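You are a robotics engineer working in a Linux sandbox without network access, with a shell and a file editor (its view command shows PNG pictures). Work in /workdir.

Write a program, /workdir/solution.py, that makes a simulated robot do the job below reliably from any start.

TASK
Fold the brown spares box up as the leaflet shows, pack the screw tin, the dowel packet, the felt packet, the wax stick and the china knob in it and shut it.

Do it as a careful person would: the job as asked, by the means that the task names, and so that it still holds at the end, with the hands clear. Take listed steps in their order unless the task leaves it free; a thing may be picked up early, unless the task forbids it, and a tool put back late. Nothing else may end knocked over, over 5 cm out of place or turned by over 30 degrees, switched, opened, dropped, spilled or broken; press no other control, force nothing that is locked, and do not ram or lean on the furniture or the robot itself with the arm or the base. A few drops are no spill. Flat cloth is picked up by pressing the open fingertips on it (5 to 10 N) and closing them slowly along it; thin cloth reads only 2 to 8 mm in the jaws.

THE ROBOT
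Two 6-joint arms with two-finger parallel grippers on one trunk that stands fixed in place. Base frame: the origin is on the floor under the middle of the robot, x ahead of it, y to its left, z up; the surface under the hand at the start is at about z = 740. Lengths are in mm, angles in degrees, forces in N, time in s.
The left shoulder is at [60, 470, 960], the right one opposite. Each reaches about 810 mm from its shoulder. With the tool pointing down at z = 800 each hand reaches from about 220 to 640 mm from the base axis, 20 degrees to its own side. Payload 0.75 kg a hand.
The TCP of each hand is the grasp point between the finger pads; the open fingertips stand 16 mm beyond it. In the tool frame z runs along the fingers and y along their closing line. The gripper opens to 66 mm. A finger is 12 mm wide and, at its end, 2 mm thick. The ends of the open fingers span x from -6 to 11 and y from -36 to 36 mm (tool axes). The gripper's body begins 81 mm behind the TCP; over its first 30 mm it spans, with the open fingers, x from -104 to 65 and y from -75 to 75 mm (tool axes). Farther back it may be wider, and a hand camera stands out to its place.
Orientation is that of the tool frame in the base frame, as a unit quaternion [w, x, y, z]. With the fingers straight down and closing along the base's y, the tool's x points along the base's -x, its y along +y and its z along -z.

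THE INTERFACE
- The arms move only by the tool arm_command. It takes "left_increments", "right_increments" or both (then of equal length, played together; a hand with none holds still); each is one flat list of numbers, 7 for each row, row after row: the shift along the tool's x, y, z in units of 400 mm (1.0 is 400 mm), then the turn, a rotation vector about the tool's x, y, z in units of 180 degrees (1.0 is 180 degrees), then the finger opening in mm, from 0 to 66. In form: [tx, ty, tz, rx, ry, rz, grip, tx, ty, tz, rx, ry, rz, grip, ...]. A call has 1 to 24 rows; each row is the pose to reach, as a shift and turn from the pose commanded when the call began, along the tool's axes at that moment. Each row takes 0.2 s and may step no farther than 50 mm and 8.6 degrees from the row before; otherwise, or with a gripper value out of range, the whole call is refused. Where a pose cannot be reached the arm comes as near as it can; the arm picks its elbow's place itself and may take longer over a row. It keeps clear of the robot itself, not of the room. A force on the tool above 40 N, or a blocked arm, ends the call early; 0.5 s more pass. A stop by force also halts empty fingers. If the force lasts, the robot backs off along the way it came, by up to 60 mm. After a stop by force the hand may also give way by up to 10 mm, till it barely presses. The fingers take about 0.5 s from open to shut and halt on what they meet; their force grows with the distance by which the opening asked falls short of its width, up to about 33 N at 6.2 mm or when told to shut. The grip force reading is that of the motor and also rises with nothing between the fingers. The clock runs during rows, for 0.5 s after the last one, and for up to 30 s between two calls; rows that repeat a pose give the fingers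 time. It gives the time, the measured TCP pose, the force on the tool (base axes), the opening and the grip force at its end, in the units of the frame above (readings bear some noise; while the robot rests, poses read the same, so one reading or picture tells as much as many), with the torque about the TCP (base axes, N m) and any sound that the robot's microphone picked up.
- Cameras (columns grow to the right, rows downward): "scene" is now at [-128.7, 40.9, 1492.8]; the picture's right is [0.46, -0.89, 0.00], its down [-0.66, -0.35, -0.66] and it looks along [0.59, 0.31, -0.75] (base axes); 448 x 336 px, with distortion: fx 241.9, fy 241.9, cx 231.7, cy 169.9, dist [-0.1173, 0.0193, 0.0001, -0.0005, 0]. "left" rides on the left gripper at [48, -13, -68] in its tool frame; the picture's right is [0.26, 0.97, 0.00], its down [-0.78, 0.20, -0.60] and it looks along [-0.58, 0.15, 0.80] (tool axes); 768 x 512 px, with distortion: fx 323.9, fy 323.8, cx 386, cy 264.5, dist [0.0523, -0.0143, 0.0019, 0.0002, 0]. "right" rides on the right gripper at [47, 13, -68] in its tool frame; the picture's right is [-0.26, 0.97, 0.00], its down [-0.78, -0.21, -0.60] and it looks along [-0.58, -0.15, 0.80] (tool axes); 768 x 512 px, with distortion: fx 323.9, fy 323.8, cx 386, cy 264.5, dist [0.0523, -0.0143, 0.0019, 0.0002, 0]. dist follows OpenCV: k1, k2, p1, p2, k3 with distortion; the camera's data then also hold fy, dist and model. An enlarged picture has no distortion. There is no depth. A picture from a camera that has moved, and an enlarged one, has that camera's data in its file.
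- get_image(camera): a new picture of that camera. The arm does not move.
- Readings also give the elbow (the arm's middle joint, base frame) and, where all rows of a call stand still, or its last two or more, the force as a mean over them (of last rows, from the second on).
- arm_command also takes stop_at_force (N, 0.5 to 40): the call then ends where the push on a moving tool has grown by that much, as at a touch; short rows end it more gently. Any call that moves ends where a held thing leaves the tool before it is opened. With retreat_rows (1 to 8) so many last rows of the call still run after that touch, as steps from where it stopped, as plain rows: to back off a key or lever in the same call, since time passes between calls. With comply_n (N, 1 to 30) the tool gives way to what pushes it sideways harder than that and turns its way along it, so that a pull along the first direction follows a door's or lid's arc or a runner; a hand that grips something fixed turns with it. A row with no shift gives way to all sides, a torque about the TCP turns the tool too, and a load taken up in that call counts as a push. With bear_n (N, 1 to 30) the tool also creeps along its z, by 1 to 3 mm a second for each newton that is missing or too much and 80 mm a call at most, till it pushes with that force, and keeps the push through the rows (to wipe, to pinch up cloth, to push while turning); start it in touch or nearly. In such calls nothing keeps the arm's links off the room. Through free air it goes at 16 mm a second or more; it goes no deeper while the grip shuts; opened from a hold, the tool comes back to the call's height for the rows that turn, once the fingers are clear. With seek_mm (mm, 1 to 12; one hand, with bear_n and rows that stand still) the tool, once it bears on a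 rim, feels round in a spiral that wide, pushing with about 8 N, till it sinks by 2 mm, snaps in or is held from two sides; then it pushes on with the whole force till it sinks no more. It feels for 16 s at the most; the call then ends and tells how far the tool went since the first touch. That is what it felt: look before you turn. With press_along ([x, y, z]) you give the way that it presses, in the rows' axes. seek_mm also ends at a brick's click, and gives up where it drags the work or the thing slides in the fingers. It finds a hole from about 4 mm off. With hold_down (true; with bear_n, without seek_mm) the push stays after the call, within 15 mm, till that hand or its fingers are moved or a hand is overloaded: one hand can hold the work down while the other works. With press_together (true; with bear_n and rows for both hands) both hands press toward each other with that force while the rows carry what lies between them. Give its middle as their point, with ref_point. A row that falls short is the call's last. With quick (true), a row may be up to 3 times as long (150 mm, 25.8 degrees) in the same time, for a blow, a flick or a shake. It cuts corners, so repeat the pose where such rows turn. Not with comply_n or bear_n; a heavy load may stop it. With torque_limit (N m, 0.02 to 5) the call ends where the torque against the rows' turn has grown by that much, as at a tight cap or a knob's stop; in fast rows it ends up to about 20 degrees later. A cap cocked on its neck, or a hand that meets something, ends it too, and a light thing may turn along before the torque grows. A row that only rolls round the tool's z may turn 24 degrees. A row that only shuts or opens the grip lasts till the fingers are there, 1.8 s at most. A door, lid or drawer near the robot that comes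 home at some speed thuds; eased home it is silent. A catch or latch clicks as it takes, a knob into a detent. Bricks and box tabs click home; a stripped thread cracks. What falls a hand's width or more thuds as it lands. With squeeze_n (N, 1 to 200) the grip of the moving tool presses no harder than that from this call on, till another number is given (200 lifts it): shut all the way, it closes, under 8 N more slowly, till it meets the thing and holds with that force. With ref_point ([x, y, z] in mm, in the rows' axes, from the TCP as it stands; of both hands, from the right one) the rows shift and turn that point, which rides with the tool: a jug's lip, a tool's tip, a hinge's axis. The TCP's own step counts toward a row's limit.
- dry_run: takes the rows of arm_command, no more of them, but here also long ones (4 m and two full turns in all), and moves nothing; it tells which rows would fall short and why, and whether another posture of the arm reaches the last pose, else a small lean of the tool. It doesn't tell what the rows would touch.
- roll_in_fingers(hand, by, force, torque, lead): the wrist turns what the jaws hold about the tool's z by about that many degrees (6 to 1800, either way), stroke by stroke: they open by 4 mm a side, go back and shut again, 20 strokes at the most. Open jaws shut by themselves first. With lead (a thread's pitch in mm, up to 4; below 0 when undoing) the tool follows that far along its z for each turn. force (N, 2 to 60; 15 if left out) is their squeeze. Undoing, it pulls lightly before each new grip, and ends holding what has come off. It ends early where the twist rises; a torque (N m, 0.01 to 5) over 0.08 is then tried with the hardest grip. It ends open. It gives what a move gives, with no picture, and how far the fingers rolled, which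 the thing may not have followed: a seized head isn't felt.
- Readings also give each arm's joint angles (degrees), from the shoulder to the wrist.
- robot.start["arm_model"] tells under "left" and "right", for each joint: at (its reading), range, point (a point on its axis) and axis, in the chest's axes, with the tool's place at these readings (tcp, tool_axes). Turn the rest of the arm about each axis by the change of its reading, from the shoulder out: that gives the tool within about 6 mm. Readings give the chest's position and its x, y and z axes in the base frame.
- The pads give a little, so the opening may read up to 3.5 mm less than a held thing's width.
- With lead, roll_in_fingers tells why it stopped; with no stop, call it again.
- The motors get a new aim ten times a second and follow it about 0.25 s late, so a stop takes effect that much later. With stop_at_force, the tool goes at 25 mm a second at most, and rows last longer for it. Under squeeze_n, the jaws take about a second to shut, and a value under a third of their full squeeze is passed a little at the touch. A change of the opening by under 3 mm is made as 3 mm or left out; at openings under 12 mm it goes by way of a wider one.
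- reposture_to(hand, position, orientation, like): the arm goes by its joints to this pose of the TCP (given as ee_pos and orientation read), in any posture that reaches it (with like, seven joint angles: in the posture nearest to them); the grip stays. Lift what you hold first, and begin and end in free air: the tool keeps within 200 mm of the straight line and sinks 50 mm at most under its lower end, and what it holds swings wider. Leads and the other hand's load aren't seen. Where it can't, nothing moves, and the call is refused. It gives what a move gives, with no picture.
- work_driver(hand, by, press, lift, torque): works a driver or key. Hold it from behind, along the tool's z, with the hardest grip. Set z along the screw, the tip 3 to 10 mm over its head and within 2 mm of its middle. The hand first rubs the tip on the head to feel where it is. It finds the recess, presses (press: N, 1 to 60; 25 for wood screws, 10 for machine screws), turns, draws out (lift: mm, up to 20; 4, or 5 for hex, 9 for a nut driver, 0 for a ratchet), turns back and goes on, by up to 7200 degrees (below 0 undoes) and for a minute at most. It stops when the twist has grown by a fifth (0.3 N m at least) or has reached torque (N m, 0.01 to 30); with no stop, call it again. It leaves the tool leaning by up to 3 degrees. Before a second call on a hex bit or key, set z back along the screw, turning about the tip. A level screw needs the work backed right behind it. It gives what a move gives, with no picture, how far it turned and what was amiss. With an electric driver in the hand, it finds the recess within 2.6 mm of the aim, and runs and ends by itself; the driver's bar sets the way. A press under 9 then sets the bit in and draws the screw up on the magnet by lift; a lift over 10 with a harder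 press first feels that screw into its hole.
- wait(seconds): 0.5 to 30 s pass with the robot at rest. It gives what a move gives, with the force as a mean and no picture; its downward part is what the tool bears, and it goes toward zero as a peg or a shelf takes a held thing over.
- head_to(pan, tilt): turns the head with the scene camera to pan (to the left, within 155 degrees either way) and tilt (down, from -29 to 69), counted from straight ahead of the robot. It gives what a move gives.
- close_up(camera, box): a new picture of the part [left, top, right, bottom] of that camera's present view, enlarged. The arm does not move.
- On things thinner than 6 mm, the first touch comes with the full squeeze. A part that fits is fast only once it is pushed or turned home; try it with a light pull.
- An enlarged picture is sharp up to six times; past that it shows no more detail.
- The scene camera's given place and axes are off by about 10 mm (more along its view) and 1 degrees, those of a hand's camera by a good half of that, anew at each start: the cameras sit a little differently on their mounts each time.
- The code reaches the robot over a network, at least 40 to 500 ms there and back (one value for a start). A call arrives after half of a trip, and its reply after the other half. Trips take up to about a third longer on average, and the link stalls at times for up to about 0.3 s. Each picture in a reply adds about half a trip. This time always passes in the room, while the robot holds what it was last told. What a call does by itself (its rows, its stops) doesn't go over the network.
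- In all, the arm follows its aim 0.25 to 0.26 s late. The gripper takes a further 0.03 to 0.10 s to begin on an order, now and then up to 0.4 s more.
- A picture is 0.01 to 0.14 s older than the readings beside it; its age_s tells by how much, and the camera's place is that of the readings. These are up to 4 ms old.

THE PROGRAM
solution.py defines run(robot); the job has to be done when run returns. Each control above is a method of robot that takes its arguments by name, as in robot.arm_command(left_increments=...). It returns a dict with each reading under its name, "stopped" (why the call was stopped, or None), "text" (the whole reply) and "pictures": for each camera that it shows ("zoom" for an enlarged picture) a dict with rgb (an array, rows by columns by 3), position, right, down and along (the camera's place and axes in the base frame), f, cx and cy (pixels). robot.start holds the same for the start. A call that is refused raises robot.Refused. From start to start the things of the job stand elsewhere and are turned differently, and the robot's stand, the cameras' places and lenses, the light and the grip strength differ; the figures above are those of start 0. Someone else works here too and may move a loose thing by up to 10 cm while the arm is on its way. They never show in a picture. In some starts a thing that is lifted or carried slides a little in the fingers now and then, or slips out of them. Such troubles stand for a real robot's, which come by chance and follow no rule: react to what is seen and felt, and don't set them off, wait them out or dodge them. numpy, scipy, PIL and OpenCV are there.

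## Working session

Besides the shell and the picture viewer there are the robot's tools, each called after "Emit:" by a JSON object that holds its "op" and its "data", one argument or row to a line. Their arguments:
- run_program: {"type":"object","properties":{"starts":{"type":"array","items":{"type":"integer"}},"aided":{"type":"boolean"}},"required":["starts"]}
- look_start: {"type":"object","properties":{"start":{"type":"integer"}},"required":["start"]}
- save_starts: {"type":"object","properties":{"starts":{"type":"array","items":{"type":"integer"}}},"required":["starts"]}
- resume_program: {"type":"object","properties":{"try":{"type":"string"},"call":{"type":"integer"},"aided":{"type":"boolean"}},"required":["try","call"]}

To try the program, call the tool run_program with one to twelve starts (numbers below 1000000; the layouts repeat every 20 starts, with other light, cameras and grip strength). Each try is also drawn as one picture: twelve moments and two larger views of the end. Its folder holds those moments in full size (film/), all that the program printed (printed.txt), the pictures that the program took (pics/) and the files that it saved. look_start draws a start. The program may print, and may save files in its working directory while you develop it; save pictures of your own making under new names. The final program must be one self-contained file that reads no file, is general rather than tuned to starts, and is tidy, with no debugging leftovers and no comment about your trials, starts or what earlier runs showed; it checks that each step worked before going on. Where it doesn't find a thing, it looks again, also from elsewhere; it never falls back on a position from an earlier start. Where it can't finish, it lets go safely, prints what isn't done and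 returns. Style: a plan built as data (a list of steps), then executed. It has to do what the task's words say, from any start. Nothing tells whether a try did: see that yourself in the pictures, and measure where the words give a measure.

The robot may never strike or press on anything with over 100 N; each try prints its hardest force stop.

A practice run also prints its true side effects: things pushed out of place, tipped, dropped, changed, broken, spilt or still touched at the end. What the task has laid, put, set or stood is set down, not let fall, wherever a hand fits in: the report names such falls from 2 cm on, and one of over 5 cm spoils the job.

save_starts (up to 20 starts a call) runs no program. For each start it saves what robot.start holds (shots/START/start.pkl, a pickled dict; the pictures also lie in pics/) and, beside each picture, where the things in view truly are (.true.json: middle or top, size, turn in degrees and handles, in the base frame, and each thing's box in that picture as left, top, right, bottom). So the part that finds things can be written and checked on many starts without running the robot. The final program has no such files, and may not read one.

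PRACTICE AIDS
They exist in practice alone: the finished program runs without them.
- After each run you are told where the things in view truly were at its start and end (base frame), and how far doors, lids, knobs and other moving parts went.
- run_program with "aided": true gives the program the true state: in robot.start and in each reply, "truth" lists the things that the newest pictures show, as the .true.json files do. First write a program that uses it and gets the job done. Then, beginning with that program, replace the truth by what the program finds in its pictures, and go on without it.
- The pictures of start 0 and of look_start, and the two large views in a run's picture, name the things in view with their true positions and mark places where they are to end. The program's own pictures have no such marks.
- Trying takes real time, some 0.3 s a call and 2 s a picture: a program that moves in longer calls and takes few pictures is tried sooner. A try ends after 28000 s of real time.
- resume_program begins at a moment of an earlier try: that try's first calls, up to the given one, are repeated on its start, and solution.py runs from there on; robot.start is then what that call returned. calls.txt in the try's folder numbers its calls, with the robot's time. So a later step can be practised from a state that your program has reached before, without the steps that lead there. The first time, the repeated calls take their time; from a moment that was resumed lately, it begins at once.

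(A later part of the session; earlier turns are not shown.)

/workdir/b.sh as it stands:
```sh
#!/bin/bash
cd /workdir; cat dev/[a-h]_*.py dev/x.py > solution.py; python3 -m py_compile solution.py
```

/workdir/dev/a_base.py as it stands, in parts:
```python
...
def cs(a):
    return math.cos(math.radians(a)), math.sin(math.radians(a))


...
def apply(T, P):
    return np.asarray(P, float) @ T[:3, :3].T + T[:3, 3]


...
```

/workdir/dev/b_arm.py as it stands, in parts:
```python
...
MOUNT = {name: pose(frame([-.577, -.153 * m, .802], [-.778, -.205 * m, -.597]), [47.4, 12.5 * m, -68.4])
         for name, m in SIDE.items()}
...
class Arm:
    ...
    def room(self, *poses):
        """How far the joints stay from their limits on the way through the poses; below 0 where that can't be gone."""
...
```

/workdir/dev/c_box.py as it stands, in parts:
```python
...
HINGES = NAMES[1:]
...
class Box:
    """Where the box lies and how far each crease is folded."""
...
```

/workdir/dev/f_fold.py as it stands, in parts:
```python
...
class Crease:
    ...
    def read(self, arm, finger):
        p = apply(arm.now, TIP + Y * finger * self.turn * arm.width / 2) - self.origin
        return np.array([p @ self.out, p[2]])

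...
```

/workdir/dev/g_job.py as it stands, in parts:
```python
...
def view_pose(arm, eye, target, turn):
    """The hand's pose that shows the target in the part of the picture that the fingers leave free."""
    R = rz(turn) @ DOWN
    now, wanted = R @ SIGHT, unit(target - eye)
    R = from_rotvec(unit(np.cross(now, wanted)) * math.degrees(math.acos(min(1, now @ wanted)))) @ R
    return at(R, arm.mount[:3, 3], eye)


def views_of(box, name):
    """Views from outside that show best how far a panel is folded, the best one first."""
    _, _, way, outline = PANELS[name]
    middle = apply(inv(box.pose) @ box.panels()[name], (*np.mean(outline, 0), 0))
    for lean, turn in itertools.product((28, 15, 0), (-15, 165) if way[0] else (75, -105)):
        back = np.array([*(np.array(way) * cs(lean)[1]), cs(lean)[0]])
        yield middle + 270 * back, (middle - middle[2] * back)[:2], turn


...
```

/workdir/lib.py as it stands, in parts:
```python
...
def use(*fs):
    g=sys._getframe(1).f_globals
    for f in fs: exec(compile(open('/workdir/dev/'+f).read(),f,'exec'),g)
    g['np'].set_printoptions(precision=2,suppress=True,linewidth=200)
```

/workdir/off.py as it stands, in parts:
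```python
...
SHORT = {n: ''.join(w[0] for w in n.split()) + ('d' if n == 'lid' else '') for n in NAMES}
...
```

```bash
cd /workdir && cat dev/f_zpack.py dev/h_dev.py dev/e_track.py
```

```text
# ---------------------------------------------------------------- packing

GRASP_HEIGHT = TABLE + TRAY_FLOOR + 1.5
OVER_PARTS, OVER_WALLS = 36, 66
GENTLE_GRIP = 8
# Where each part goes in the box, with its length toward the lid.
SPOTS = {'screw tin': (-38, 33), 'dowel packet': (35, 33), 'felt packet': (-45, -28), 'wax stick': (2, -28),
         'china knob': (46, -28)}


def walls_of(box):
    return Part('walls', box.x, box.y, box.yaw)


def clearance(T, opening, things):
    """The least level distance between the fingers and the things that stand as high as they do."""
    corners = [finger_corners(opening, sign, back)[4:] for sign in (-1, 1) for back in (0, 5, 12, 20, 35, 52)]
    P = apply(T, np.concatenate(corners + [(C + np.roll(C, 1, 0)) / 2 for C in corners]))
    return min([thing.distance(P)[P[:, 2] < thing.pose[2, 3] + thing.top + 2].min(initial=99) for thing in things] + [99])


def reaches_down(arm, T):
    return arm.room(T, moved(T, Z * (OVER_WALLS + 10))) > 4


def best_grasp(arm, part, things, most_pitch):
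    """The hand's pose and opening that take the part across its width, as upright and as clear of the rest as can be."""
    turns = range(0, 360, 15 if part.round else 90 if part.length == part.width else 180)
    options = []
    for turn, pitch, spare in itertools.product(turns, range(-most_pitch, most_pitch + 1, 5), (16, 9)):
        R = rz(part.yaw + turn) @ ry(pitch) @ DOWN
        T, opening = at(R, TIP, (part.x, part.y, GRASP_HEIGHT + .1 * abs(pitch))), min(OPEN, part.width + spare)
        twist = abs(wrapped(part.yaw + turn + 50))
        if twist < 100 and reaches_down(arm, T):
            room = clearance(T, opening, things)
            options.append((3 * min(room, 4) + spare / 2 - abs(pitch) / 2 - twist / 40, T, opening))
    return max(options, key=lambda option: option[0])[1:] if options else None


def free_spot(part, box, packed):
    """The part as it should lie in the box: at its own spot, or else at the nearest one that is free."""
    def cost(spot):
        there = part.placed(*apply(box.pose, spot)[:2], box.yaw - 90)
        hand = at(rz(there.yaw) @ DOWN, TIP, (there.x, there.y, GRASP_HEIGHT))
        room = min([clearance(hand, part.width + 8, packed + [walls_of(box)]), 61 - abs(spot[1]) - part.length / 2]
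                   + [other.distance(there.ring()).min() for other in packed]
                   + [there.distance(other.ring()).min() for other in packed])
        return math.dist(spot[:2], SPOTS[part.name]) - 40 * min(room, 0), there
    return min(map(cost, grid(90, 6) + (*SPOTS[part.name], 0)), key=lambda result: result[0])[1]


def nearer_spot(part, things):
    """The part at a free place that is better to reach."""
    def cost(there):
        room = min(thing.distance(there.ring()).min() for thing in things)
        return np.linalg.norm(there.pose[:3, 3] - shoulder('left')) - 30 * min(room, 16)
    return min((part.placed(part.x + dx, part.y + dy, part.yaw) for dx, dy, _ in grid(60, 6) + (-50, 70, 0)), key=cost)


def lies_in(part, box):
    """Whether the part is in the box and out of the way of the lid's wings and flap."""
    return (np.abs(apply(inv(box.pose), part.ring())[:, :2]) < (82, 69)).all()


def setting_down(grasp, goal):
    """The hand's pose that sets what it took at the grasp down as the goal lies."""
    R = rz(goal.yaw + 90 - bearing(grasp[:2, 1])) @ grasp[:3, :3]
    return at(R, TIP, (goal.x, goal.y, apply(grasp, TIP)[2] - 1))


def pick_up(arm, part, grasp, opening):
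    """From above the grasp: goes down, closes gently and lifts the part over the others."""
    arm.path([(moved(grasp, Z * 30), opening)], mm=15, hold=0)
    arm.path([grasp], mm=8)
    if arm.now[2, 3] > grasp[2, 3] + 6:
        raise Trouble(f'the fingers met something above the {part.name}')
    arm.close(grasp, GENTLE_GRIP)
    note(arm, 'held%.0f' % arm.width)
    if arm.width < 12:
        raise Trouble(f'the {part.name} is not between the fingers')
    arm.carrying = True


def carry(arm, grasp, goal, walls):
    """Takes what is held to the goal, as low as the way allows, and sets it down."""
    held, way = arm.width, [blend(grasp, goal, f) for f in np.linspace(0, 1, 17)]
    near = np.array([walls.distance(T[:3, 3]) < 75 for T in way])
    arm.path([moved(T, Z * (OVER_WALLS if high else OVER_PARTS)) for T, high in zip(way, near)], mm=20, hold=0)
    if arm.width < held - 8:
        raise Slipped('the hand is empty')
    arm.path([moved(goal, Z * 12)], mm=12, hold=0)
    arm.path([goal], mm=4)
    arm.carrying = False
    arm.path([(goal, min(OPEN, arm.width + 10))], hold=3, squeeze_n=FULL_GRIP)
    arm.path([moved(goal, Z * 25), moved(goal, Z * 90)], mm=12, hold=0)


def tray_shift(tray, box, edge):
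    """How far the tray can be drawn toward the left shoulder before the table ends or the box is in the way."""
    def gain(shift):
        ring = tray.ring() + shift
        free = ring[:, 0].min() > min(edge + 15, tray.ring()[:, 0].min() - 1) and ring[:, 1].max() < box.y - HALF_V - 35
        return -np.linalg.norm(tray.pose[:3, 3] + shift - shoulder('left')) - .2 * np.linalg.norm(shift) - 999 * (not free)
    return max(grid(70, 5) + (-60, 70, 0), key=gain)


def slide_tray(arm, tray, shift, things):
    """Slides the tray by its rim, held where the pull goes most nearly through its middle."""
    options = []
    for turn, along in itertools.product(range(0, 360, 90), range(-100, 101, 5)):
        half, out = np.roll([tray.length / 2, tray.width / 2], turn // 90), rz(tray.yaw + turn)
        arm_of = out @ (half[0] - 2, along, 0)
        T = at(rz(wrapped(tray.yaw + turn + 140, 180) - 50) @ DOWN, TIP, (*(tray.pose[:3, 3] + arm_of)[:2], GRASP_HEIGHT - .8))
        if abs(along) < half[1] - 20 and reaches_down(arm, T) and reaches_down(arm, moved(T, shift)):
            room = min(clearance(T, 20, things), 5)
            options.append((20 * room - np.linalg.norm(np.cross(arm_of, unit(shift))), T))
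    if not options:
        raise Trouble("the tray's rim is out of reach")
    T = max(options, key=lambda option: option[0])[1]
    arm.travel(moved(T, Z * 40), 20)
    arm.path([T], mm=8, squeeze_n=FULL_GRIP)
    arm.close(T, FULL_GRIP)
    note(arm, 'rim%.1f' % arm.width)
    arm.path([moved(T, shift)], mm=10)
    arm.path([(arm.aim, 20)], hold=2)
    arm.rise(70)


import pickle
np.set_printoptions(precision=1, suppress=True, linewidth=200)
def truth(r): return {t['name'].replace('brown spares box ', ''): t for t in r.get('truth', [])}
ANG = dict.fromkeys(HINGES, 0.0); GAUGE = [np.eye(4)]; LOG = []; SHOWN = {}; VERBOSE = []
SHORT = {n: ''.join(w[0] for w in n.split()) + ('d' if n == 'lid' else '') for n in NAMES}
def true_box(T):
    for n, t in T.items():
        if n in ANG and 'now' in t: ANG[n] = t['now']
    PP = Box(0, 0, 0, ANG).panels(); A = []; W = []
    if 'brown spares box' in T: A.append((0, 0, 0)); W.append(T['brown spares box']['centre'])
    for n, t in T.items():
        if n in ANG and 'pivot' in t:
            par, a, way, poly = PANELS[n]
            if all(p in T for p in lineage(par)[:-1]) and 'ear' not in n and 'wing' not in n:
                A.append(apply(PP[n], (a[0], 0, 0) if way[0] else (0, a[1], 0))); W.append(t['pivot'])
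    if not A: return None
    A, W = np.array(A, float)[:, :2], np.array(W, float)[:, :2]; a, w = A - A.mean(0), W - W.mean(0)
    yaw = bearing([(a * w).sum(), (a[:, 0] * w[:, 1] - a[:, 1] * w[:, 0]).sum()]) if len(A) > 1 else T.get('brown spares box', {}).get('yaw', 0)
    B = pose(rz(yaw), (*(W.mean(0) - rz(yaw)[:2, :2] @ A.mean(0)), 741.4))
    for hidden, child in (('front wall', 'wall top'), ('back wall', 'lid')):
        if hidden not in T and child in T:
            q = apply(inv(B), T[child]['pivot']); ANG[hidden] = bearing([abs(q[1]) - 81.6, q[2]])
    B = GAUGE[0] @ B
    return Box(B[0, 3], B[1, 3], yaw_of(B), ANG)
def changes(b):
    out = ' '.join('%s=%.0f' % (SHORT[n], a) for n, a in b.angles.items() if abs(a - SHOWN.get(n, 0)) > 2.5)
    SHOWN.update({n: a for n, a in b.angles.items() if abs(a - SHOWN.get(n, 0)) > 2.5}); return out
def stance(c, best):
    if c.tilt or best < 15: print('[t%d m%.0f]' % (c.tilt, best + 1.5 * abs(c.tilt)), end='')
def note(arm, tag):
    if arm.robot is None: return
    b = true_box(truth(arm.reply)) if 'truth' in arm.reply else None
    heard = 'click ' if 'click' in arm.reply['text'] else ''
    if any(tag.startswith(v) for v in VERBOSE): print('\n ', tag, 'w%.0f' % arm.width, 'F', arm.force.round().astype(int), b and 'B %.0f %.0f %.0f' % (b.x, b.y, b.yaw), heard, end=' ')
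    else: print(tag, heard, end='')
    if b and VERBOSE: print('(%s)' % changes(b), end=' ')
def flat(o):
    if isinstance(o, Box): return ('Box', o.x, o.y, o.yaw, o.angles)
    if isinstance(o, Part): return ('Part', o.name, o.x, o.y, o.yaw)
    if isinstance(o, dict): return {k: flat(v) for k, v in o.items()}
    return o.copy() if isinstance(o, (set, list)) else o
def unflat(o):
    if isinstance(o, tuple) and o[0] in ('Box', 'Part'): return globals()[o[0]](*o[1:])
    if isinstance(o, dict): return {k: unflat(v) for k, v in o.items()}
    return o
def dump(job):
    return dict(arm=dict(vars(job.arm), reply=None, robot=None), job=flat({k: v for k, v in vars(job).items() if k not in ('robot', 'arm')}), gauge=GAUGE[0], ang=dict(ANG), calls=CALLS[0])
CALLS = [0]
class Counted:
    def __init__(s, robot): s.r = robot; s.start = robot.start; s.Refused = robot.Refused
    def __getattr__(s, n):
        def call(**kw): CALLS[0] += 1; return getattr(s.r, n)(**kw)
        return call
_picture = Job.picture
def picture(self):
    v = _picture(self); arm = self.arm; v.call = CALLS[0]; v.truth = {}
    if 'truth' in self.robot.start: arm.wait(.5); v.truth = truth(arm.reply)
    LOG.append(dict(kind='view', call=v.call, hand=arm.name, q=v.q, width=v.width, lens=v.lens, truth=v.truth, offset=arm.offset, shift=arm.shift, mount=arm.mount)); return v
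Job.picture = picture
EST = dict.fromkeys(HINGES, 0.0)
def seen(job, views, box, found, ranges):
    T = {}
    for w in views: T.update(w.truth)
    b = true_box(T) if T else None
    LOG.append(dict(kind='look', calls=[w.call for w in views], prior=vars(job.box), true=vars(b or box), est=vars(box), ranges=ranges, loose=set(job.loose), seen=list(T)))
    out = ' '.join('%s=%.0f' % (SHORT[n], a) for n, a in box.angles.items() if abs(a - EST[n]) > 3.5 or n in ranges); EST.update({n: a for n, a in box.angles.items() if abs(a - EST[n]) > 3.5 or n in ranges})
    if math.dist((box.x, box.y), (job.box.x, job.box.y)) > 8 or abs(box.yaw - job.box.yaw) > 3: out += ' B%+.0f%+.0f%+.0f' % (box.x - job.box.x, box.y - job.box.y, box.yaw - job.box.yaw)
    if found < .7: out += ' q%.2f' % found
    if b:
        bad = ' '.join('%s:%.0f/%.0f' % (SHORT[n], box[n], b[n]) for n in HINGES if n in T and abs(box[n] - b[n]) > (4 if n in ranges else 9))
        if math.dist((box.x, box.y), (b.x, b.y)) > 3: bad += ' xy%.0f,%.0f' % (box.x - b.x, box.y - b.y)
        if bad: out += ' ERR ' + bad
    print('>' + out, end='| ')
def seen_part(job, views, part, sure):
    T = {}
    for w in views: T.update(w.truth)
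    t = T.get(part.name if part.name != 'tray' else 'flat grey tray'); e = t and math.dist(apply(GAUGE[0], t['centre'])[:2], (part.x, part.y))
    LOG.append(dict(kind='part', calls=[w.call for w in views], est=flat(part), sure=sure, true=t))
    print('%s%.1f%s' % (part.name[:2], sure, ' ERR%.0f' % e if t and e > 5 else ''), end=' ')
def run(robot):
    job = Job(Counted(robot)); start = 0
    if RESUME:
        s = [e for e in pickle.load(open('/workdir/runs/%s/log.pkl' % RESUME[0], 'rb')) if e['kind'] == 'step' and e['i'] == RESUME[1]][0]; start = s['i']; CALLS[0] = s['calls']
        if 'arms' in s:
            s['arm'] = s['arms'][0]; mk = lambda d: ('Box', d['x'], d['y'], d['yaw'], d['angles']); s['job'] = dict(box=mk(s['box']), first=mk(s['first']), edge=s['edge'], loose={'left back ear', 'right back ear', 'back wall', 'lid', 'lid flap', 'left lid wing', 'right lid wing'})
        vars(job.arm).update(s['arm'], robot=job.robot, reply=robot.start); vars(job).update(unflat(s['job']))
        GAUGE[0] = s['gauge']; ANG.update(s['ang']); SHOWN.update(ANG); EST.update(job.box.angles)
    try:
        for i, (what, step, *args) in list(enumerate(PLAN))[start:STOP]:
            LOG.append(dict(kind='step', i=i, **dump(job))); print('\n%d@%d' % (i, CALLS[0]), end=' ')
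            try: ok = step(job, *args)
            except (Trouble, robot.Refused) as e: ok = False; print('RAISED', e)
            if what == 'calibrate the arm' and 'truth' in robot.start:
                T = {}
                for e in LOG: T.update(e.get('truth', {}))
                b = true_box(T); GAUGE[0] = job.box.pose @ inv(b.pose)
            if not ok: print('FAILED', what); break
        else: LOG.append(dict(kind='step', i=i + 1, **dump(job))); print('\n%d@%d' % (i + 1, CALLS[0]))
    finally: pickle.dump(LOG, open('log.pkl', 'wb'))
# ---------------------------------------------------------------- finding the box

def seen_edges(view, box, panels=None):
    """The edge points that the view should show: panel, place, pixel, normal in the picture, and if against the table."""
    E = EDGES if panels is None else EDGES[panels[EDGES[:, 0].astype(int)]]
    T, camera = box.panels(), view.camera
    k, eye = E[:, 0].astype(int), camera[:3, 3]
    M = np.array([T[name] for name in NAMES])[k, :3]
    P, along, out = (np.einsum('nij,nj->ni', M[:, :, :2], E[:, i:i + 2]) for i in (1, 3, 5))
    P += M[:, :, 3]
    aside = unit(np.cross(P - eye, along))
    aside *= np.sign(dot(aside, out))[:, None]
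    P += M[:, :, 2] * np.sign(dot(M[:, :, 2], aside))[:, None] * CARD / 2
    far = np.linalg.norm(P - eye, axis=1)
    before, behind = (first_hit(T, eye, np.concatenate([P, P + 4 * aside]) - eye).reshape(2, -1) - 1) * far
    bare = np.isinf(behind)
    shown = (before > -5) & (bare | (behind > 6) & (E[:, 7] > 0)) & ((P - eye) @ camera[:3, 2] > .45 * far)
    uv = view.pixels(P, camera)
    normal = unit(view.pixels(P + .2 * along, camera) - uv)[:, ::-1] * [1, -1]
    normal *= np.sign(dot(normal, view.pixels(P + .2 * aside, camera) - uv))[:, None]
    return k[shown], P[shown], uv[shown], normal[shown], bare[shown]


def agreement(maps, uv, normal, bare):
    """How well the picture's edges bear out each point. uv may hold several trial places for each."""
    if not len(uv):
        return np.zeros(uv.shape[:-1])
    nx, ny = normal.T
    weights = np.column_stack([normal * bare[:, None], np.column_stack([nx * nx - ny * ny, 2 * nx * ny]) * ~bare[:, None]])
    return np.einsum('n...c,nc->n...', sample(maps, uv), weights)


def grid(reach, step):
    """Level shifts, up to so far either way."""
    return np.array([(*xy, 0) for xy in itertools.product(np.arange(-reach, reach + .1, step), repeat=2)])


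def place_scores(views, thing, shifts, step, **which):
    """How well the views' edges fit the thing at each shift."""
    score = np.zeros(len(shifts))
    for view in views:
        P, normal, bare = thing.edges(view, **which)
        some = slice(0, None, 1 if len(P) < 60 else max(2, int(step / 2)))
        maps = view.smoothed(max(1, step * view.lens[0] / 550))
        score += agreement(maps, view.pixels(P[some, None] + shifts), normal[some], bare[some]).sum(0)
    return score


def search_place(views, thing, reach, turns, step, **which):
    """Tries the box or a part at all places near its last one and gives the best."""
    shifts = grid(reach, step)
    score = np.array([place_scores(views, thing.placed(thing.x, thing.y, thing.yaw + turn), shifts, step, **which)
                      for turn in turns])
    i, j = np.unravel_index(score.argmax(), score.shape)
    return thing.placed(*(thing.pose[:3, 3] + shifts[j])[:2], thing.yaw + turns[i])


def search_angle(views, box, name, low, high, likely_same):
    """Tries a crease at all angles in a range and gives the best."""
    def score(angle):
        total = -likely_same * min(abs(angle - box[name]), 1 + .05 * abs(angle - box[name]))
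        for view in views:
            _, _, uv, normal, bare = seen_edges(view, box.folded({name: angle}), CARRIES[name])
            if len(uv):
                total += (agreement(view.smoothed(1.5), uv, normal, bare) - .15 * sample(view.clear, uv)).sum()
        return total
    return box.folded({name: max(np.arange(low, high + 1, 3.0), key=score)})


def refine(views, box, reaches=(6, 4, 3, 2), loose=(), arm=None):
    """Moves the model and its loose creases onto the edges in the views. With an arm, its joint offsets are fitted too.

    Gives the box and the share of its outline that was found.
    """
    spread = np.concatenate([[50, 50, 17], [3.0 * (name in loose) for name in HINGES],
                             [.8, .6, .6, 3.5, 2, 2, 3, 3, 2] if arm else np.zeros(9),
                             np.tile([.2, .2, .15, .7, .7, .7], len(views))]) + 1e-4
    own = 3 + len(HINGES) + 9
    x = np.concatenate([np.zeros(own - 9), np.r_[arm.offset, arm.shift] if arm else np.zeros(9), np.zeros(6 * len(views))])
    first = box
    for view in views:
        view.correction = np.zeros(6)
    for reach in np.repeat(reaches, 2):
        H, g, hits, tried = np.diag(spread ** -2.0), -x / spread ** 2, 0, 0
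        T = box.panels()
        for i, view in enumerate(views):
            k, P, uv, normal, bare = seen_edges(view, box)
            if not len(k):
                continue
            miss, found = view.nearest_edge(uv, normal, reach, bare)
            camera, clear = view.camera, sample(view.clear, uv) > .99
            hits, tried = hits + (found & bare & clear & (np.abs(miss) < 1.5)).sum(), tried + (bare & clear).sum()
            slope = np.column_stack([dot(view.pixels(P + .1 * e, camera) - uv, normal) * 10 for e in (X, Y, Z)])

            def turning(point, axis):
                return np.radians(np.cross(P - point, slope) @ axis)
            J = np.zeros((len(P), len(x)))
            J[:, :3] = np.column_stack([slope[:, :2], turning(box.pose[:3, 3], Z)])
            for j, name in enumerate(HINGES):
                J[:, 3 + j] = CARRIES[name][k] * turning(apply(T[name], (*PANELS[name][1], 0)), T[name][:3, :3] @ hinge_axis(name))
            if arm:
                _, points, axes = chain(arm.name, view.q + arm.offset)
                J[:, own - 9:own] = -np.column_stack([*map(turning, points + arm.shift, axes), slope])
            J[:, own + 6 * i:own + 6 * i + 6] = -np.column_stack([turning(camera[:3, 3], camera[:3, :3]), slope @ camera[:3, :3]])
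            weight = found * np.where(bare, .3, .1) / (1 + (miss / (reach / 3)) ** 2) * (2 / reach) ** 2
            H, g = H + J.T @ (J * weight[:, None]), g + J.T @ (weight * miss)
        x = x + np.linalg.solve(H, g)
        box = Box(first.x + x[0], first.y + x[1], first.yaw + x[2], {n: first[n] + a for n, a in zip(HINGES, x[3:])})
        for i, view in enumerate(views):
            view.correction = x[own + 6 * i:own + 6 * i + 6]
        if arm:
            arm.offset, arm.shift = x[own - 9:own - 3], x[own - 3:own]
    return box, hits / max(tried, 20)


def find_blank(view):
    """The flat blank, anywhere before the left arm."""
    box = search_place([view], Box(430, 380, 0), 240, np.arange(-90, 91, 4), 8)
    return refine([view], search_place([view], box, 12, np.arange(-4, 5), 3), (3, 2))


def table_edge(view, box):
    """The x at which the pale table begins, before the box."""
    xs = box.x + np.arange(-300, -100, 2.0)
    P = np.array([[(x, y, TABLE) for y in box.y + np.arange(-250, 200, 10)] for x in xs])
    bright = np.median(sample(view.log, view.pixels(P))[..., 1], axis=1)
    return xs[gaussian_filter1d(bright, 2, order=1).argmax()]




def track(views, box, ranges, loose):
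    """Finds the box again after a move. Gives it and the share of its outline that was found.

    ranges holds the creases that the move was meant for, with their likely angles; the loose ones may have changed too.
    """
    steady = ~np.any([CARRIES[name] for name in ranges] + [np.zeros(len(NAMES), bool)], 0)
    loose = [name for name in HINGES if name in loose and name not in ranges]
    best = (box, -1)
    for reach, step, turns in ((36, 4, np.arange(-8, 9, 2)), (136, 8, np.arange(-33, 34, 3))):
        trial = search_place(views, box, reach, turns, step, panels=steady)
        trial = search_place(views, trial, 6, np.arange(-1.5, 1.6, .75), 1.5, panels=steady)
        for name in [*ranges, *loose, *ranges]:
            span = 45 if 'ear' in name else 21
            trial = search_angle(views, trial, name, *ranges.get(name, (trial[name] - span, trial[name] + span)), name in loose)
        best = max(best, refine(views, trial, loose=[*ranges, *loose]), key=lambda result: result[1])
        if best[1] > .7:
            break
    return best
```

```bash
cd /workdir && cat dev/e_zparts.py dev/d_see.py; cat off.py t16.py t20.py
```

```text
# ---------------------------------------------------------------- finding the parts

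TRAY_FLOOR = 4.0
# Length, width and corner radius; the heights of the upright sides' foot and top; hue, its spread and the least saturation.
SHAPES = {
    'screw tin': (49, 49, 24.5, 0, 19, (3, 12, 60)),
    'dowel packet': (60, 34, 0, 0, 18, (120, 45, 25)),
    'felt packet': (40, 40, 0, 0, 17, (217, 25, 25)),
    'wax stick': (62, 22, 0, 0, 17, (29, 10, 108)),
    'china knob': (33, 33, 16.5, 17, 21, None),
    'tray': (250, 200, 10, 4, 6, None),
    'walls': (193, 160, 0, 0, 53, None),
}
HOLLOW = ('tray', 'walls')


class Part:
    """A thing with upright sides that stands on the tray, or about as high."""

    def __init__(self, name, x, y, yaw=0.0):
        self.name, self.x, self.y, self.yaw = name, x, y, yaw
        self.length, self.width, self.radius, self.foot, self.top, self.colour = SHAPES[name]
        self.round = self.length == 2 * self.radius
        self.pose = pose(rz(yaw), (x, y, TABLE + TRAY_FLOOR))

    def placed(self, x, y, yaw):
        return Part(self.name, x, y, yaw)

    def ring(self, height=0.0):
        half = np.array([self.length, self.width]) / 2 - self.radius
        angles = np.arange(7.5, 360, 15) if self.radius else (45, 135, 225, 315)
        return apply(self.pose, [(*(np.sign(heading(a)) * half + self.radius * heading(a)), height) for a in angles])

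    def distance(self, P):
        """How far points lie from the thing (from its rim if it is hollow), seen from above."""
        d = np.abs(apply(inv(self.pose), P)[..., :2]) - (np.array([self.length, self.width]) / 2 - self.radius)
        outside = np.linalg.norm(np.maximum(d, 0), axis=-1) + np.minimum(d.max(-1), 0) - self.radius
        return np.abs(outside + 2) - 2 if self.name in HOLLOW else outside

    def edges(self, view):
        """Points on the silhouette in a view, their normals in the picture, and that none is of card against table."""
        C, camera = np.concatenate([self.ring(self.foot), self.ring(self.top)]), view.camera
        hull = C[cv2.convexHull(view.pixels(C, camera).astype(np.float32), returnPoints=False)[:, 0]]
        P, along = [], []
        for a, b in zip(hull, np.roll(hull, -1, 0)):
            n = math.ceil(np.linalg.norm(b - a) / 5)
            P += [a + (b - a) * (i + .5) / n for i in range(n)]
            along += [unit(b - a)] * n
        P = np.array(P)
        normal = unit(view.pixels(P + .2 * np.array(along), camera) - view.pixels(P, camera))[:, ::-1] * [1, -1]
        return P, normal, np.zeros(len(P), bool)

    def tint(self, view):
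        """How much each pixel has the part's colour, from 0 to 1."""
        hue, saturation, value = cv2.split(cv2.cvtColor(blurred(view.rgb, 1), cv2.COLOR_RGB2HSV).astype(np.float32))
        if not self.colour:
            return np.clip((60 - saturation) / 25, 0, 1) * np.clip((value - blurred(value, 25) + 12) / 16, 0, 1)
        middle, spread, least = self.colour
        return (np.abs(wrapped(2 * hue - middle)) < spread) * np.clip((saturation - least) / 25, 0, 1) * (value > 90)


def mean_seen(views, P, value):
    """The mean of a measure over the points along P's first axis, in the views that show them."""
    total, count = 0, 1e-3 + .3 * len(P)
    for i, view in enumerate(views):
        uv = view.pixels(P)
        clear = sample(view.clear, uv)
        total, count = total + (value(i, uv) * clear).sum(0), count + clear.sum(0)
    return total / count


def outline_seen(views, part):
    """The share of the part's silhouette that the views bear out."""
    hits, tried = 0, 0
    for view in views:
        P, normal, bare = part.edges(view)
        uv = view.pixels(P)
        hits += view.nearest_edge(uv, normal, 2.5, bare)[1].sum()
        tried += (sample(view.clear, uv) > .99).sum()
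    return hits / max(tried, .6 * len(P))


def find_part(views, near, reach, others=()):
    """Looks for a part round a place. Gives it, and how sure that is from 0 to 1."""
    tints = [near.tint(view) for view in views]
    shifts = grid(reach, 3)
    spots = near.pose[:3, 3] + Z * near.top + shifts
    patch = grid(10, 5)[:, None]

    def coloured(P):
        return mean_seen(views, P, lambda i, uv: sample(tints[i], uv))
    score = coloured(patch + spots)
    if near.round:
        score = score * np.clip(place_scores(views, near, shifts, 3) / 20, 0, None)
    for other in others:
        score[other.distance(spots) < near.width / 2 - 4] = 0
    best = (near, 0)
    for _ in range(4):
        spot = spots[score.argmax()]
        score[np.linalg.norm(spots - spot, axis=1) < 30] = 0
        part = search_place(views, near.placed(*spot[:2], 0), 21, [0] if near.round else np.arange(0, 180, 7.5), 3)
        part = search_place(views, part, 3, [0] if near.round else np.arange(-4, 5, 2), 1)
        top = patch + apply(part.pose, Z * part.top)
        sure = outline_seen(views, part) * min(1, 4 * coloured(top)[0])
        sure *= all(other.distance(part.pose[:3, 3]) > part.width / 2 - 6 for other in others)
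        if not part.colour:
            sure *= 1 - min(1, 2 * mean_seen(views, (top + top.mean(0)) / 2, lambda i, uv: np.linalg.norm(sample(views[i].smoothed(1.5), uv)[..., 2:], axis=-1))[0])
        best = max(best, (part, sure), key=lambda result: result[1])
    return best


def find_tray(views, near, reach):
    """Finds the tray by its edges, then sets its outline where its grey meets the table's yellow."""
    tray = search_place(views, near, reach, np.arange(0, 180, 4), 8)
    shifts, turns = grid(12, 1), np.arange(-4, 4.1, .5)
    score = np.zeros((len(turns), len(shifts)))
    for view in views:
        yellow = view.log[..., 0] - view.log[..., 2]
        for i, turn in enumerate(turns):
            P, normal, _ = tray.placed(tray.x, tray.y, tray.yaw + turn).edges(view)
            uv, aside = view.pixels(P[::2, None] + shifts), 2 * normal[::2, None]
            score[i] += (np.clip(sample(yellow, uv + aside) - sample(yellow, uv - aside), -.2, .2) * sample(view.clear, uv)).sum(0)
    i, j = np.unravel_index(score.argmax(), score.shape)
    tray = tray.placed(tray.x + shifts[j, 0], tray.y + shifts[j, 1], tray.yaw + turns[i])
    return tray, outline_seen(views, tray)


# ---------------------------------------------------------------- pictures

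def blurred(image, sigma):
    return cv2.GaussianBlur(image, (0, 0), sigma)


def sample(image, uv):
    grid = uv.astype(np.float32).reshape(len(uv), -1, 2)
    values = cv2.remap(image, grid[..., 0], grid[..., 1], cv2.INTER_LINEAR, borderMode=cv2.BORDER_CONSTANT)
    return values.reshape(uv.shape[:-1] + image.shape[2:])


def finger_corners(width, sign, back):
    """The corners, in the tool frame, of a finger's last so many mm."""
    half = width / 2 + .04
    return np.array([[x, sign * y, 16 - d] for d in (0, back) for x, y in (
        (8.4 + .2 * d, half + 1.63 + .44 * d), (8.4 + .2 * d, half + .098 * d),
        (-1.7 - .356 * d, half + .098 * d), (-1.7 - .356 * d, half + 1.63 + .44 * d))])


class View:
    """A picture with the pose of its camera. For a hand's camera that pose follows from the arm's calibration."""

    def __init__(self, picture, arm=None):
        self.rgb, self.arm = picture['rgb'], arm
        self.lens = (picture['f'], picture.get('fy', picture['f']), picture['cx'], picture['cy'], *picture['dist'][:4])
        self.given = pose(frame(picture['along'], picture['down']), picture['position'])
        self.correction = np.zeros(6)
        self.log = np.log(blurred(self.rgb.astype(np.float32), .8) + 12)
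        covered = cv2.morphologyEx((self.rgb.max(2) < 75).astype(np.uint8), cv2.MORPH_OPEN, np.ones((5, 5), np.uint8))
        if arm:
            self.q, self.width = arm.q.copy(), arm.width
            self.cover_fingers(covered)
        self.clear = 1 - cv2.dilate(covered, np.ones((9, 9), np.uint8)).astype(np.float32)
        self.maps = {0: self.edge_maps()}

    @property
    def camera(self):
        return (self.arm.true(self.q) @ self.arm.mount if self.arm else self.given) @ nudge(self.correction)

    def pixels(self, P, camera=None):
        """Where points show, and whether they lie before the camera."""
        P = apply(inv(self.camera if camera is None else camera), P)
        fx, fy, cx, cy, k1, k2, p1, p2 = self.lens
        z = np.maximum(P[..., 2], 1.0)
        x, y = P[..., 0] / z, P[..., 1] / z
        r = np.minimum(x * x + y * y, 2.6)
        k = 1 + k1 * r + k2 * r * r
        uv = np.stack([fx * (x * k + 2 * p1 * x * y + p2 * (r + 2 * x * x)) + cx,
                       fy * (y * k + p1 * (r + 2 * y * y) + 2 * p2 * x * y) + cy], -1)
        return np.clip(uv, -3000, 3000)

    def cover_fingers(self, covered):
        for sign in (-1, 1):
            knuckle = np.array([[x, sign * (self.width / 2 + y), z] for y in (4, 27)
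                                for x, z in ((22, -36), (30, -48), (-24, -40), (-28, -60), (26, -58))])
            for C in (finger_corners(self.width, sign, 55), knuckle):
                P = np.concatenate([C + (c - C) * f for c in C for f in (0, .25, .5)])
                P = P[apply(inv(self.arm.mount), P)[:, 2] > 8]
                cv2.fillConvexPoly(covered, cv2.convexHull(self.pixels(P, self.arm.mount).astype(np.int32)), 1)

    def edge_maps(self):
        """Smoothed fields of the sharp edges: from card toward table, and (as doubled angles) of any kind."""
        fine, soft = (np.stack([cv2.Sobel(blurred(self.log, sigma), cv2.CV_32F, *order, scale=1 / 8)
                                for order in ((1, 0), (0, 1))], 2) for sigma in (.7, 4))

        def weight(strength, wide, faint):
            sharp = np.maximum(strength - .8 * wide, 0)
            return (sharp ** 2 / (sharp ** 2 + faint ** 2) / (strength + 1e-6))[..., None]
        paler = np.array([-.3, .7, .6], np.float32)
        outline = fine @ paler * weight(*(np.linalg.norm(g @ paler, axis=2) for g in (fine, soft)), .012)
        gx, gy = fine[:, :, 0], fine[:, :, 1]
        strength, wide = (np.sqrt((g * g).sum((2, 3))) for g in (fine, soft))
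        lines = np.dstack([dot(gx, gx) - dot(gy, gy), 2 * dot(gx, gy)]) * weight(strength, wide, .016) / (strength[..., None] + 1e-6)
        return np.dstack([outline, lines]) * self.clear[..., None]

    def smoothed(self, sigma):
        if sigma not in self.maps:
            self.maps[sigma] = blurred(self.maps[0], sigma) * math.hypot(1, sigma / 1.2)
        return self.maps[sigma]

    def nearest_edge(self, uv, normal, reach, signed):
        """For each point, how far along its normal the likeliest edge lies, and whether there is one."""
        steps = np.arange(-reach - 2, reach + 2.1, .5)
        line = uv[:, None] + normal[:, None] * steps[:, None]
        slope = 2 * gaussian_filter1d(sample(self.log, line), 1.5, axis=1, order=1)
        strength = np.where(signed[:, None], slope @ [-.1, .5, .6], np.linalg.norm(slope, axis=2) / 1.8)
        strength[cv2.erode(sample(self.clear, line), np.ones((1, 9), np.uint8)) < 1] = 0
        peak = (strength > np.roll(strength, 1, 1)) & (strength >= np.roll(strength, -1, 1)) & (np.abs(steps) <= reach)
        k = (peak * np.minimum(strength, .06) * np.exp(-.7 * (steps / reach) ** 2)).argmax(1).clip(1, len(steps) - 2)
        a, b, c = (strength[np.arange(len(uv)), k + i] for i in (-1, 0, 1))
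        found = peak[np.arange(len(uv)), k] & (b > .012) & (a != 0) & (c != 0)
        return steps[k] + .25 * (a - c) / np.minimum(a - 2 * b + c, -1e-6), found


def finger_outline(width, mount):
    """Points on the outline of the fingers as their camera sees them, and the outline's direction there."""
    points, ways = [], []
    for sign in (-1, 1):
        C = finger_corners(width, sign, 40)
        P = apply(inv(mount), C)
        xy = (P[:, :2] / P[:, 2:]).astype(np.float32)
        hull = cv2.convexHull(xy, returnPoints=False)[:, 0]
        for a, b in zip(hull, np.roll(hull, -1)):
            if min(a, b) < 4:
                n = int(np.linalg.norm(xy[a] - xy[b]) * (108 if max(a, b) < 4 else 40))
                points += [C[a] + (C[b] - C[a]) * f for f in np.linspace(0, 1, n + 2)[1:-1]]
                ways += [unit(C[b] - C[a])] * n
    return np.array(points), np.array(ways)


def finger_edges(view, mount, reach):
    """Outline points of the fingers, with the places and normals of the dark edges found for them."""
    P, D = finger_outline(view.width, mount)
    uv = view.pixels(P, mount)
    normal = unit(view.pixels(P + .2 * D, mount) - uv)[:, ::-1] * [1, -1]
    steps = np.arange(-reach - 2, reach + 2.1, .5)
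    line = np.exp(sample(view.log, uv[:, None] + normal[:, None] * steps[:, None])).mean(2)
    slope = np.where(np.roll(line, 6, 1) < 105, 2 * gaussian_filter1d(line, 2, axis=1, order=1), 0)[:, 4:-4]
    k = slope.argmax(1)
    inside = ((uv > reach + 8) & (uv < np.array(view.rgb.shape[1::-1]) - reach - 8)).all(1)
    i = np.flatnonzero((slope.max(1) > 8) & inside & (k > 0) & (k < slope.shape[1] - 1))
    a, b, c = (slope[i, k[i] + j] for j in (-1, 0, 1))
    offset = steps[4:-4][k[i]] + .25 * (a - c) / np.minimum(a - 2 * b + c, -1e-6)
    return P[i], uv[i] + normal[i] * offset[:, None], normal[i]


def fit_mount(name, views):
    """How the camera truly sits on the hand, from where the fingers show at several openings."""
    x, spread = np.zeros(6), np.array([.8, .8, .8, 8, 8, 20])
    for reach in (40, 25, 12, 6, 3):
        found = [finger_edges(view, MOUNT[name] @ nudge(x), reach) for view in views]

        def misses(x):
            mount = MOUNT[name] @ nudge(x)
            return np.concatenate([dot(view.pixels(P, mount) - uv, normal)
                                   for view, (P, uv, normal) in zip(views, found)] + [x / spread])
        x = least_squares(misses, x, loss='cauchy', f_scale=reach / 5).x
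    return MOUNT[name] @ nudge(x)


from lib import *; use('a_base.py','b_arm.py','c_box.py','d_see.py','e_track.py','e_zparts.py'); import time
SHORT = {n: ''.join(w[0] for w in n.split()) + ('d' if n == 'lid' else '') for n in NAMES}
class Fake(Arm):
    def __init__(s,e): s.name=e['hand']; s.offset,s.shift,s.mount,s.q,s.width=e['offset'],e['shift'],e['mount'],e['q'],e['width']
def load(run,start='*'):
    d=glob.glob(f'/workdir/runs/{run:03d}_start{start}')[0]; L=pickle.load(open(d+'/log.pkl','rb'))
    P=sorted(glob.glob(d+'/pics/*_left.png')+glob.glob(d+'/pics/*_right.png'),key=lambda p:int(os.path.basename(p).split('_')[0]))
    for e,p in zip([e for e in L if e['kind']=='view'][::-1],P[::-1]): e['file']=p
    return d,{e['call']:e for e in L if e['kind']=='view'},[e for e in L if e['kind']=='look'],L
def view(d,e):
    f=e['lens']; rgb=cv2.imread(e['file'])[...,::-1].copy()
    return View(dict(rgb=rgb,f=f[0],fy=f[1],cx=f[2],cy=f[3],dist=list(f[4:]),along=Z,down=Y,position=(0,0,0)),Fake(e))
mk=lambda d: Box(d['x'],d['y'],d['yaw'],d['angles'])
def draw(v,boxes,cols=((255,0,0),(0,160,255))):
    im=v.rgb.copy()
    for b,c in zip(boxes,cols):
        for p in seen_edges(v,b)[2]: cv2.circle(im,tuple(int(round(a)) for a in p),1,c,-1)
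    return im
def show(ims,out='v/m.png',cols=3,w=512):
    ims=[cv2.resize(i,(w,int(w*i.shape[0]/i.shape[1])),interpolation=cv2.INTER_AREA) for i in ims]
    while len(ims)%cols: ims.append(ims[0]*0)
    cv2.imwrite(out,np.vstack([np.hstack(ims[i:i+cols]) for i in range(0,len(ims),cols)])[...,::-1])
def diff(b,t,seen=None,lim=3):
    return '%.0f %.0f %.1f '%(b.x-t.x,b.y-t.y,b.yaw-t.yaw)+' '.join('%s%s %.0f/%.0f'%(SHORT[n],'' if seen is None or n in seen else '?',b[n],t[n]) for n in HINGES if abs(b[n]-t[n])>lim)
from off import *
d,V,K,L=load(int(sys.argv[1]),sys.argv[2]); ims=[]
for i in map(int,sys.argv[3:]):
    k=K[i]; vs=[view(d,V[c]) for c in k['calls']]; p=mk(k['prior']); t=mk(k['true'])
    box,q=track(vs,p,k['ranges'] or {},k['loose']); print(i,diff(box,t,k['seen']))
    t=t.placed(box.x,box.y,box.yaw)
    ims+=[draw(v,[t,box],((0,160,255),(255,0,0)))[:330] for v in vs[:3]]
show(ims,cols=3,w=640)
from off import *; use('f_fold.py')
note=lambda *a:None
class Ghost(Arm):
    def __init__(s): s.name='left'; s.offset=np.zeros(6); s.shift=np.zeros(3); s.way=np.zeros(6); s.extra_press=0; s.grip=s.width=66; s.q=s.aim_q=np.array([0,20,90,0,70,0.]); s.force=np.zeros(3); s.Q=[]
    def wait(s,t): pass
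    def swing(s,T): s.q=s.aim_q=s.joints(T)
    def send(s,rows,**o): s.q=s.aim_q; s.Q+=[r[0] for r in rows]; s.grip=s.width=rows[-1][1] if rows else s.grip
for x in (450,410,385,350):
  for y in (330,370,400,440,470):
    out=''
    for turn in (1,-1):
        g=Ghost(); c=Crease(g,Box(x,y,-4),'right side'); ch=c.turn==turn; c.turn=turn
        try: squeeze(g,c,79,150); r='ok '
        except Trouble: r='BAD'
        Q=np.array(g.Q); out+=' | %s%s q4 %d..%d q5 %d..%d q6 %d..%d'%('*' if ch else ' ',r,*np.array([Q.min(0),Q.max(0)]).T[3:].ravel())
    print(x,y,out)
```

```bash
cd /workdir && python3 - <<'E'
import re
s=open('dev/g_job.py').read()
s=s.replace("""    for lean, turn in itertools.product((28, 15, 0), (-15, 165) if way[0] else (75, -105)):
        back = np.array([*(np.array(way) * cs(lean)[1]), cs(lean)[0]])
        yield middle + 270 * back, (middle - middle[2] * back)[:2], turn
""","""    for lean, far, turn in itertools.product((28, 15, 0, -20), (270, 220), (-15, 165) if way[0] else (75, -105)):
        back = np.array([*(np.array(way) * cs(lean)[1]), cs(lean)[0]])
        yield middle + far * back, (middle - middle[2] * back)[:2], turn
""")
open('dev/g_job.py','w').write(s)
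E
cat > t21.py <<'E'
from off import *; use('f_fold.py','f_zpack.py','g_job.py')
class A(Arm):
    def __init__(s): s.name='left'; s.offset=np.zeros(6); s.shift=np.zeros(3); s.mount=MOUNT['left']
a=A()
for x,y,yaw in ((490,310,0),(490,420,30),(450,330,-29),(385,420,0),(385,310,0),(470,330,0)):
    out=''
    for name in ('left side','right side','wall top','front wall','lid flap','left lid wing','right lid wing','left back ear','right back ear','right front ear','back wall'):
        box=Box(x,y,yaw,{**dict.fromkeys(HINGES,0.),**({'left side':80,'right side':80} if 'side' not in name else {})})
        k=[i for i,(eye,t,turn) in enumerate(views_of(box,name)) if a.room(view_pose(a,apply(box.pose,eye),apply(box.pose,(*t,0)),turn+yaw))>3]
        out+=' %s:%s'%(SHORT[name],k[0] if k else 'X')
    print(x,y,yaw,out)
E
python3 t21.py; ./b.sh
```

```text
490 310 0  ls:0 rs:12 wt:2 fw:0 lf:0 llw:0 rlw:5 lbe:0 rbe:0 rfe:8 bw:0
490 420 30  ls:0 rs:5 wt:4 fw:2 lf:0 llw:0 rlw:1 lbe:0 rbe:0 rfe:8 bw:0
450 330 -29  ls:0 rs:5 wt:0 fw:0 lf:5 llw:0 rlw:9 lbe:0 rbe:3 rfe:0 bw:0
385 420 0  ls:0 rs:1 wt:0 fw:0 lf:1 llw:0 rlw:1 lbe:0 rbe:0 rfe:0 bw:0
385 310 0  ls:0 rs:8 wt:0 fw:0 lf:0 llw:0 rlw:1 lbe:0 rbe:0 rfe:2 bw:0
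470 330 0  ls:0 rs:12 wt:0 fw:0 lf:0 llw:0 rlw:5 lbe:0 rbe:0 rfe:6 bw:0
```

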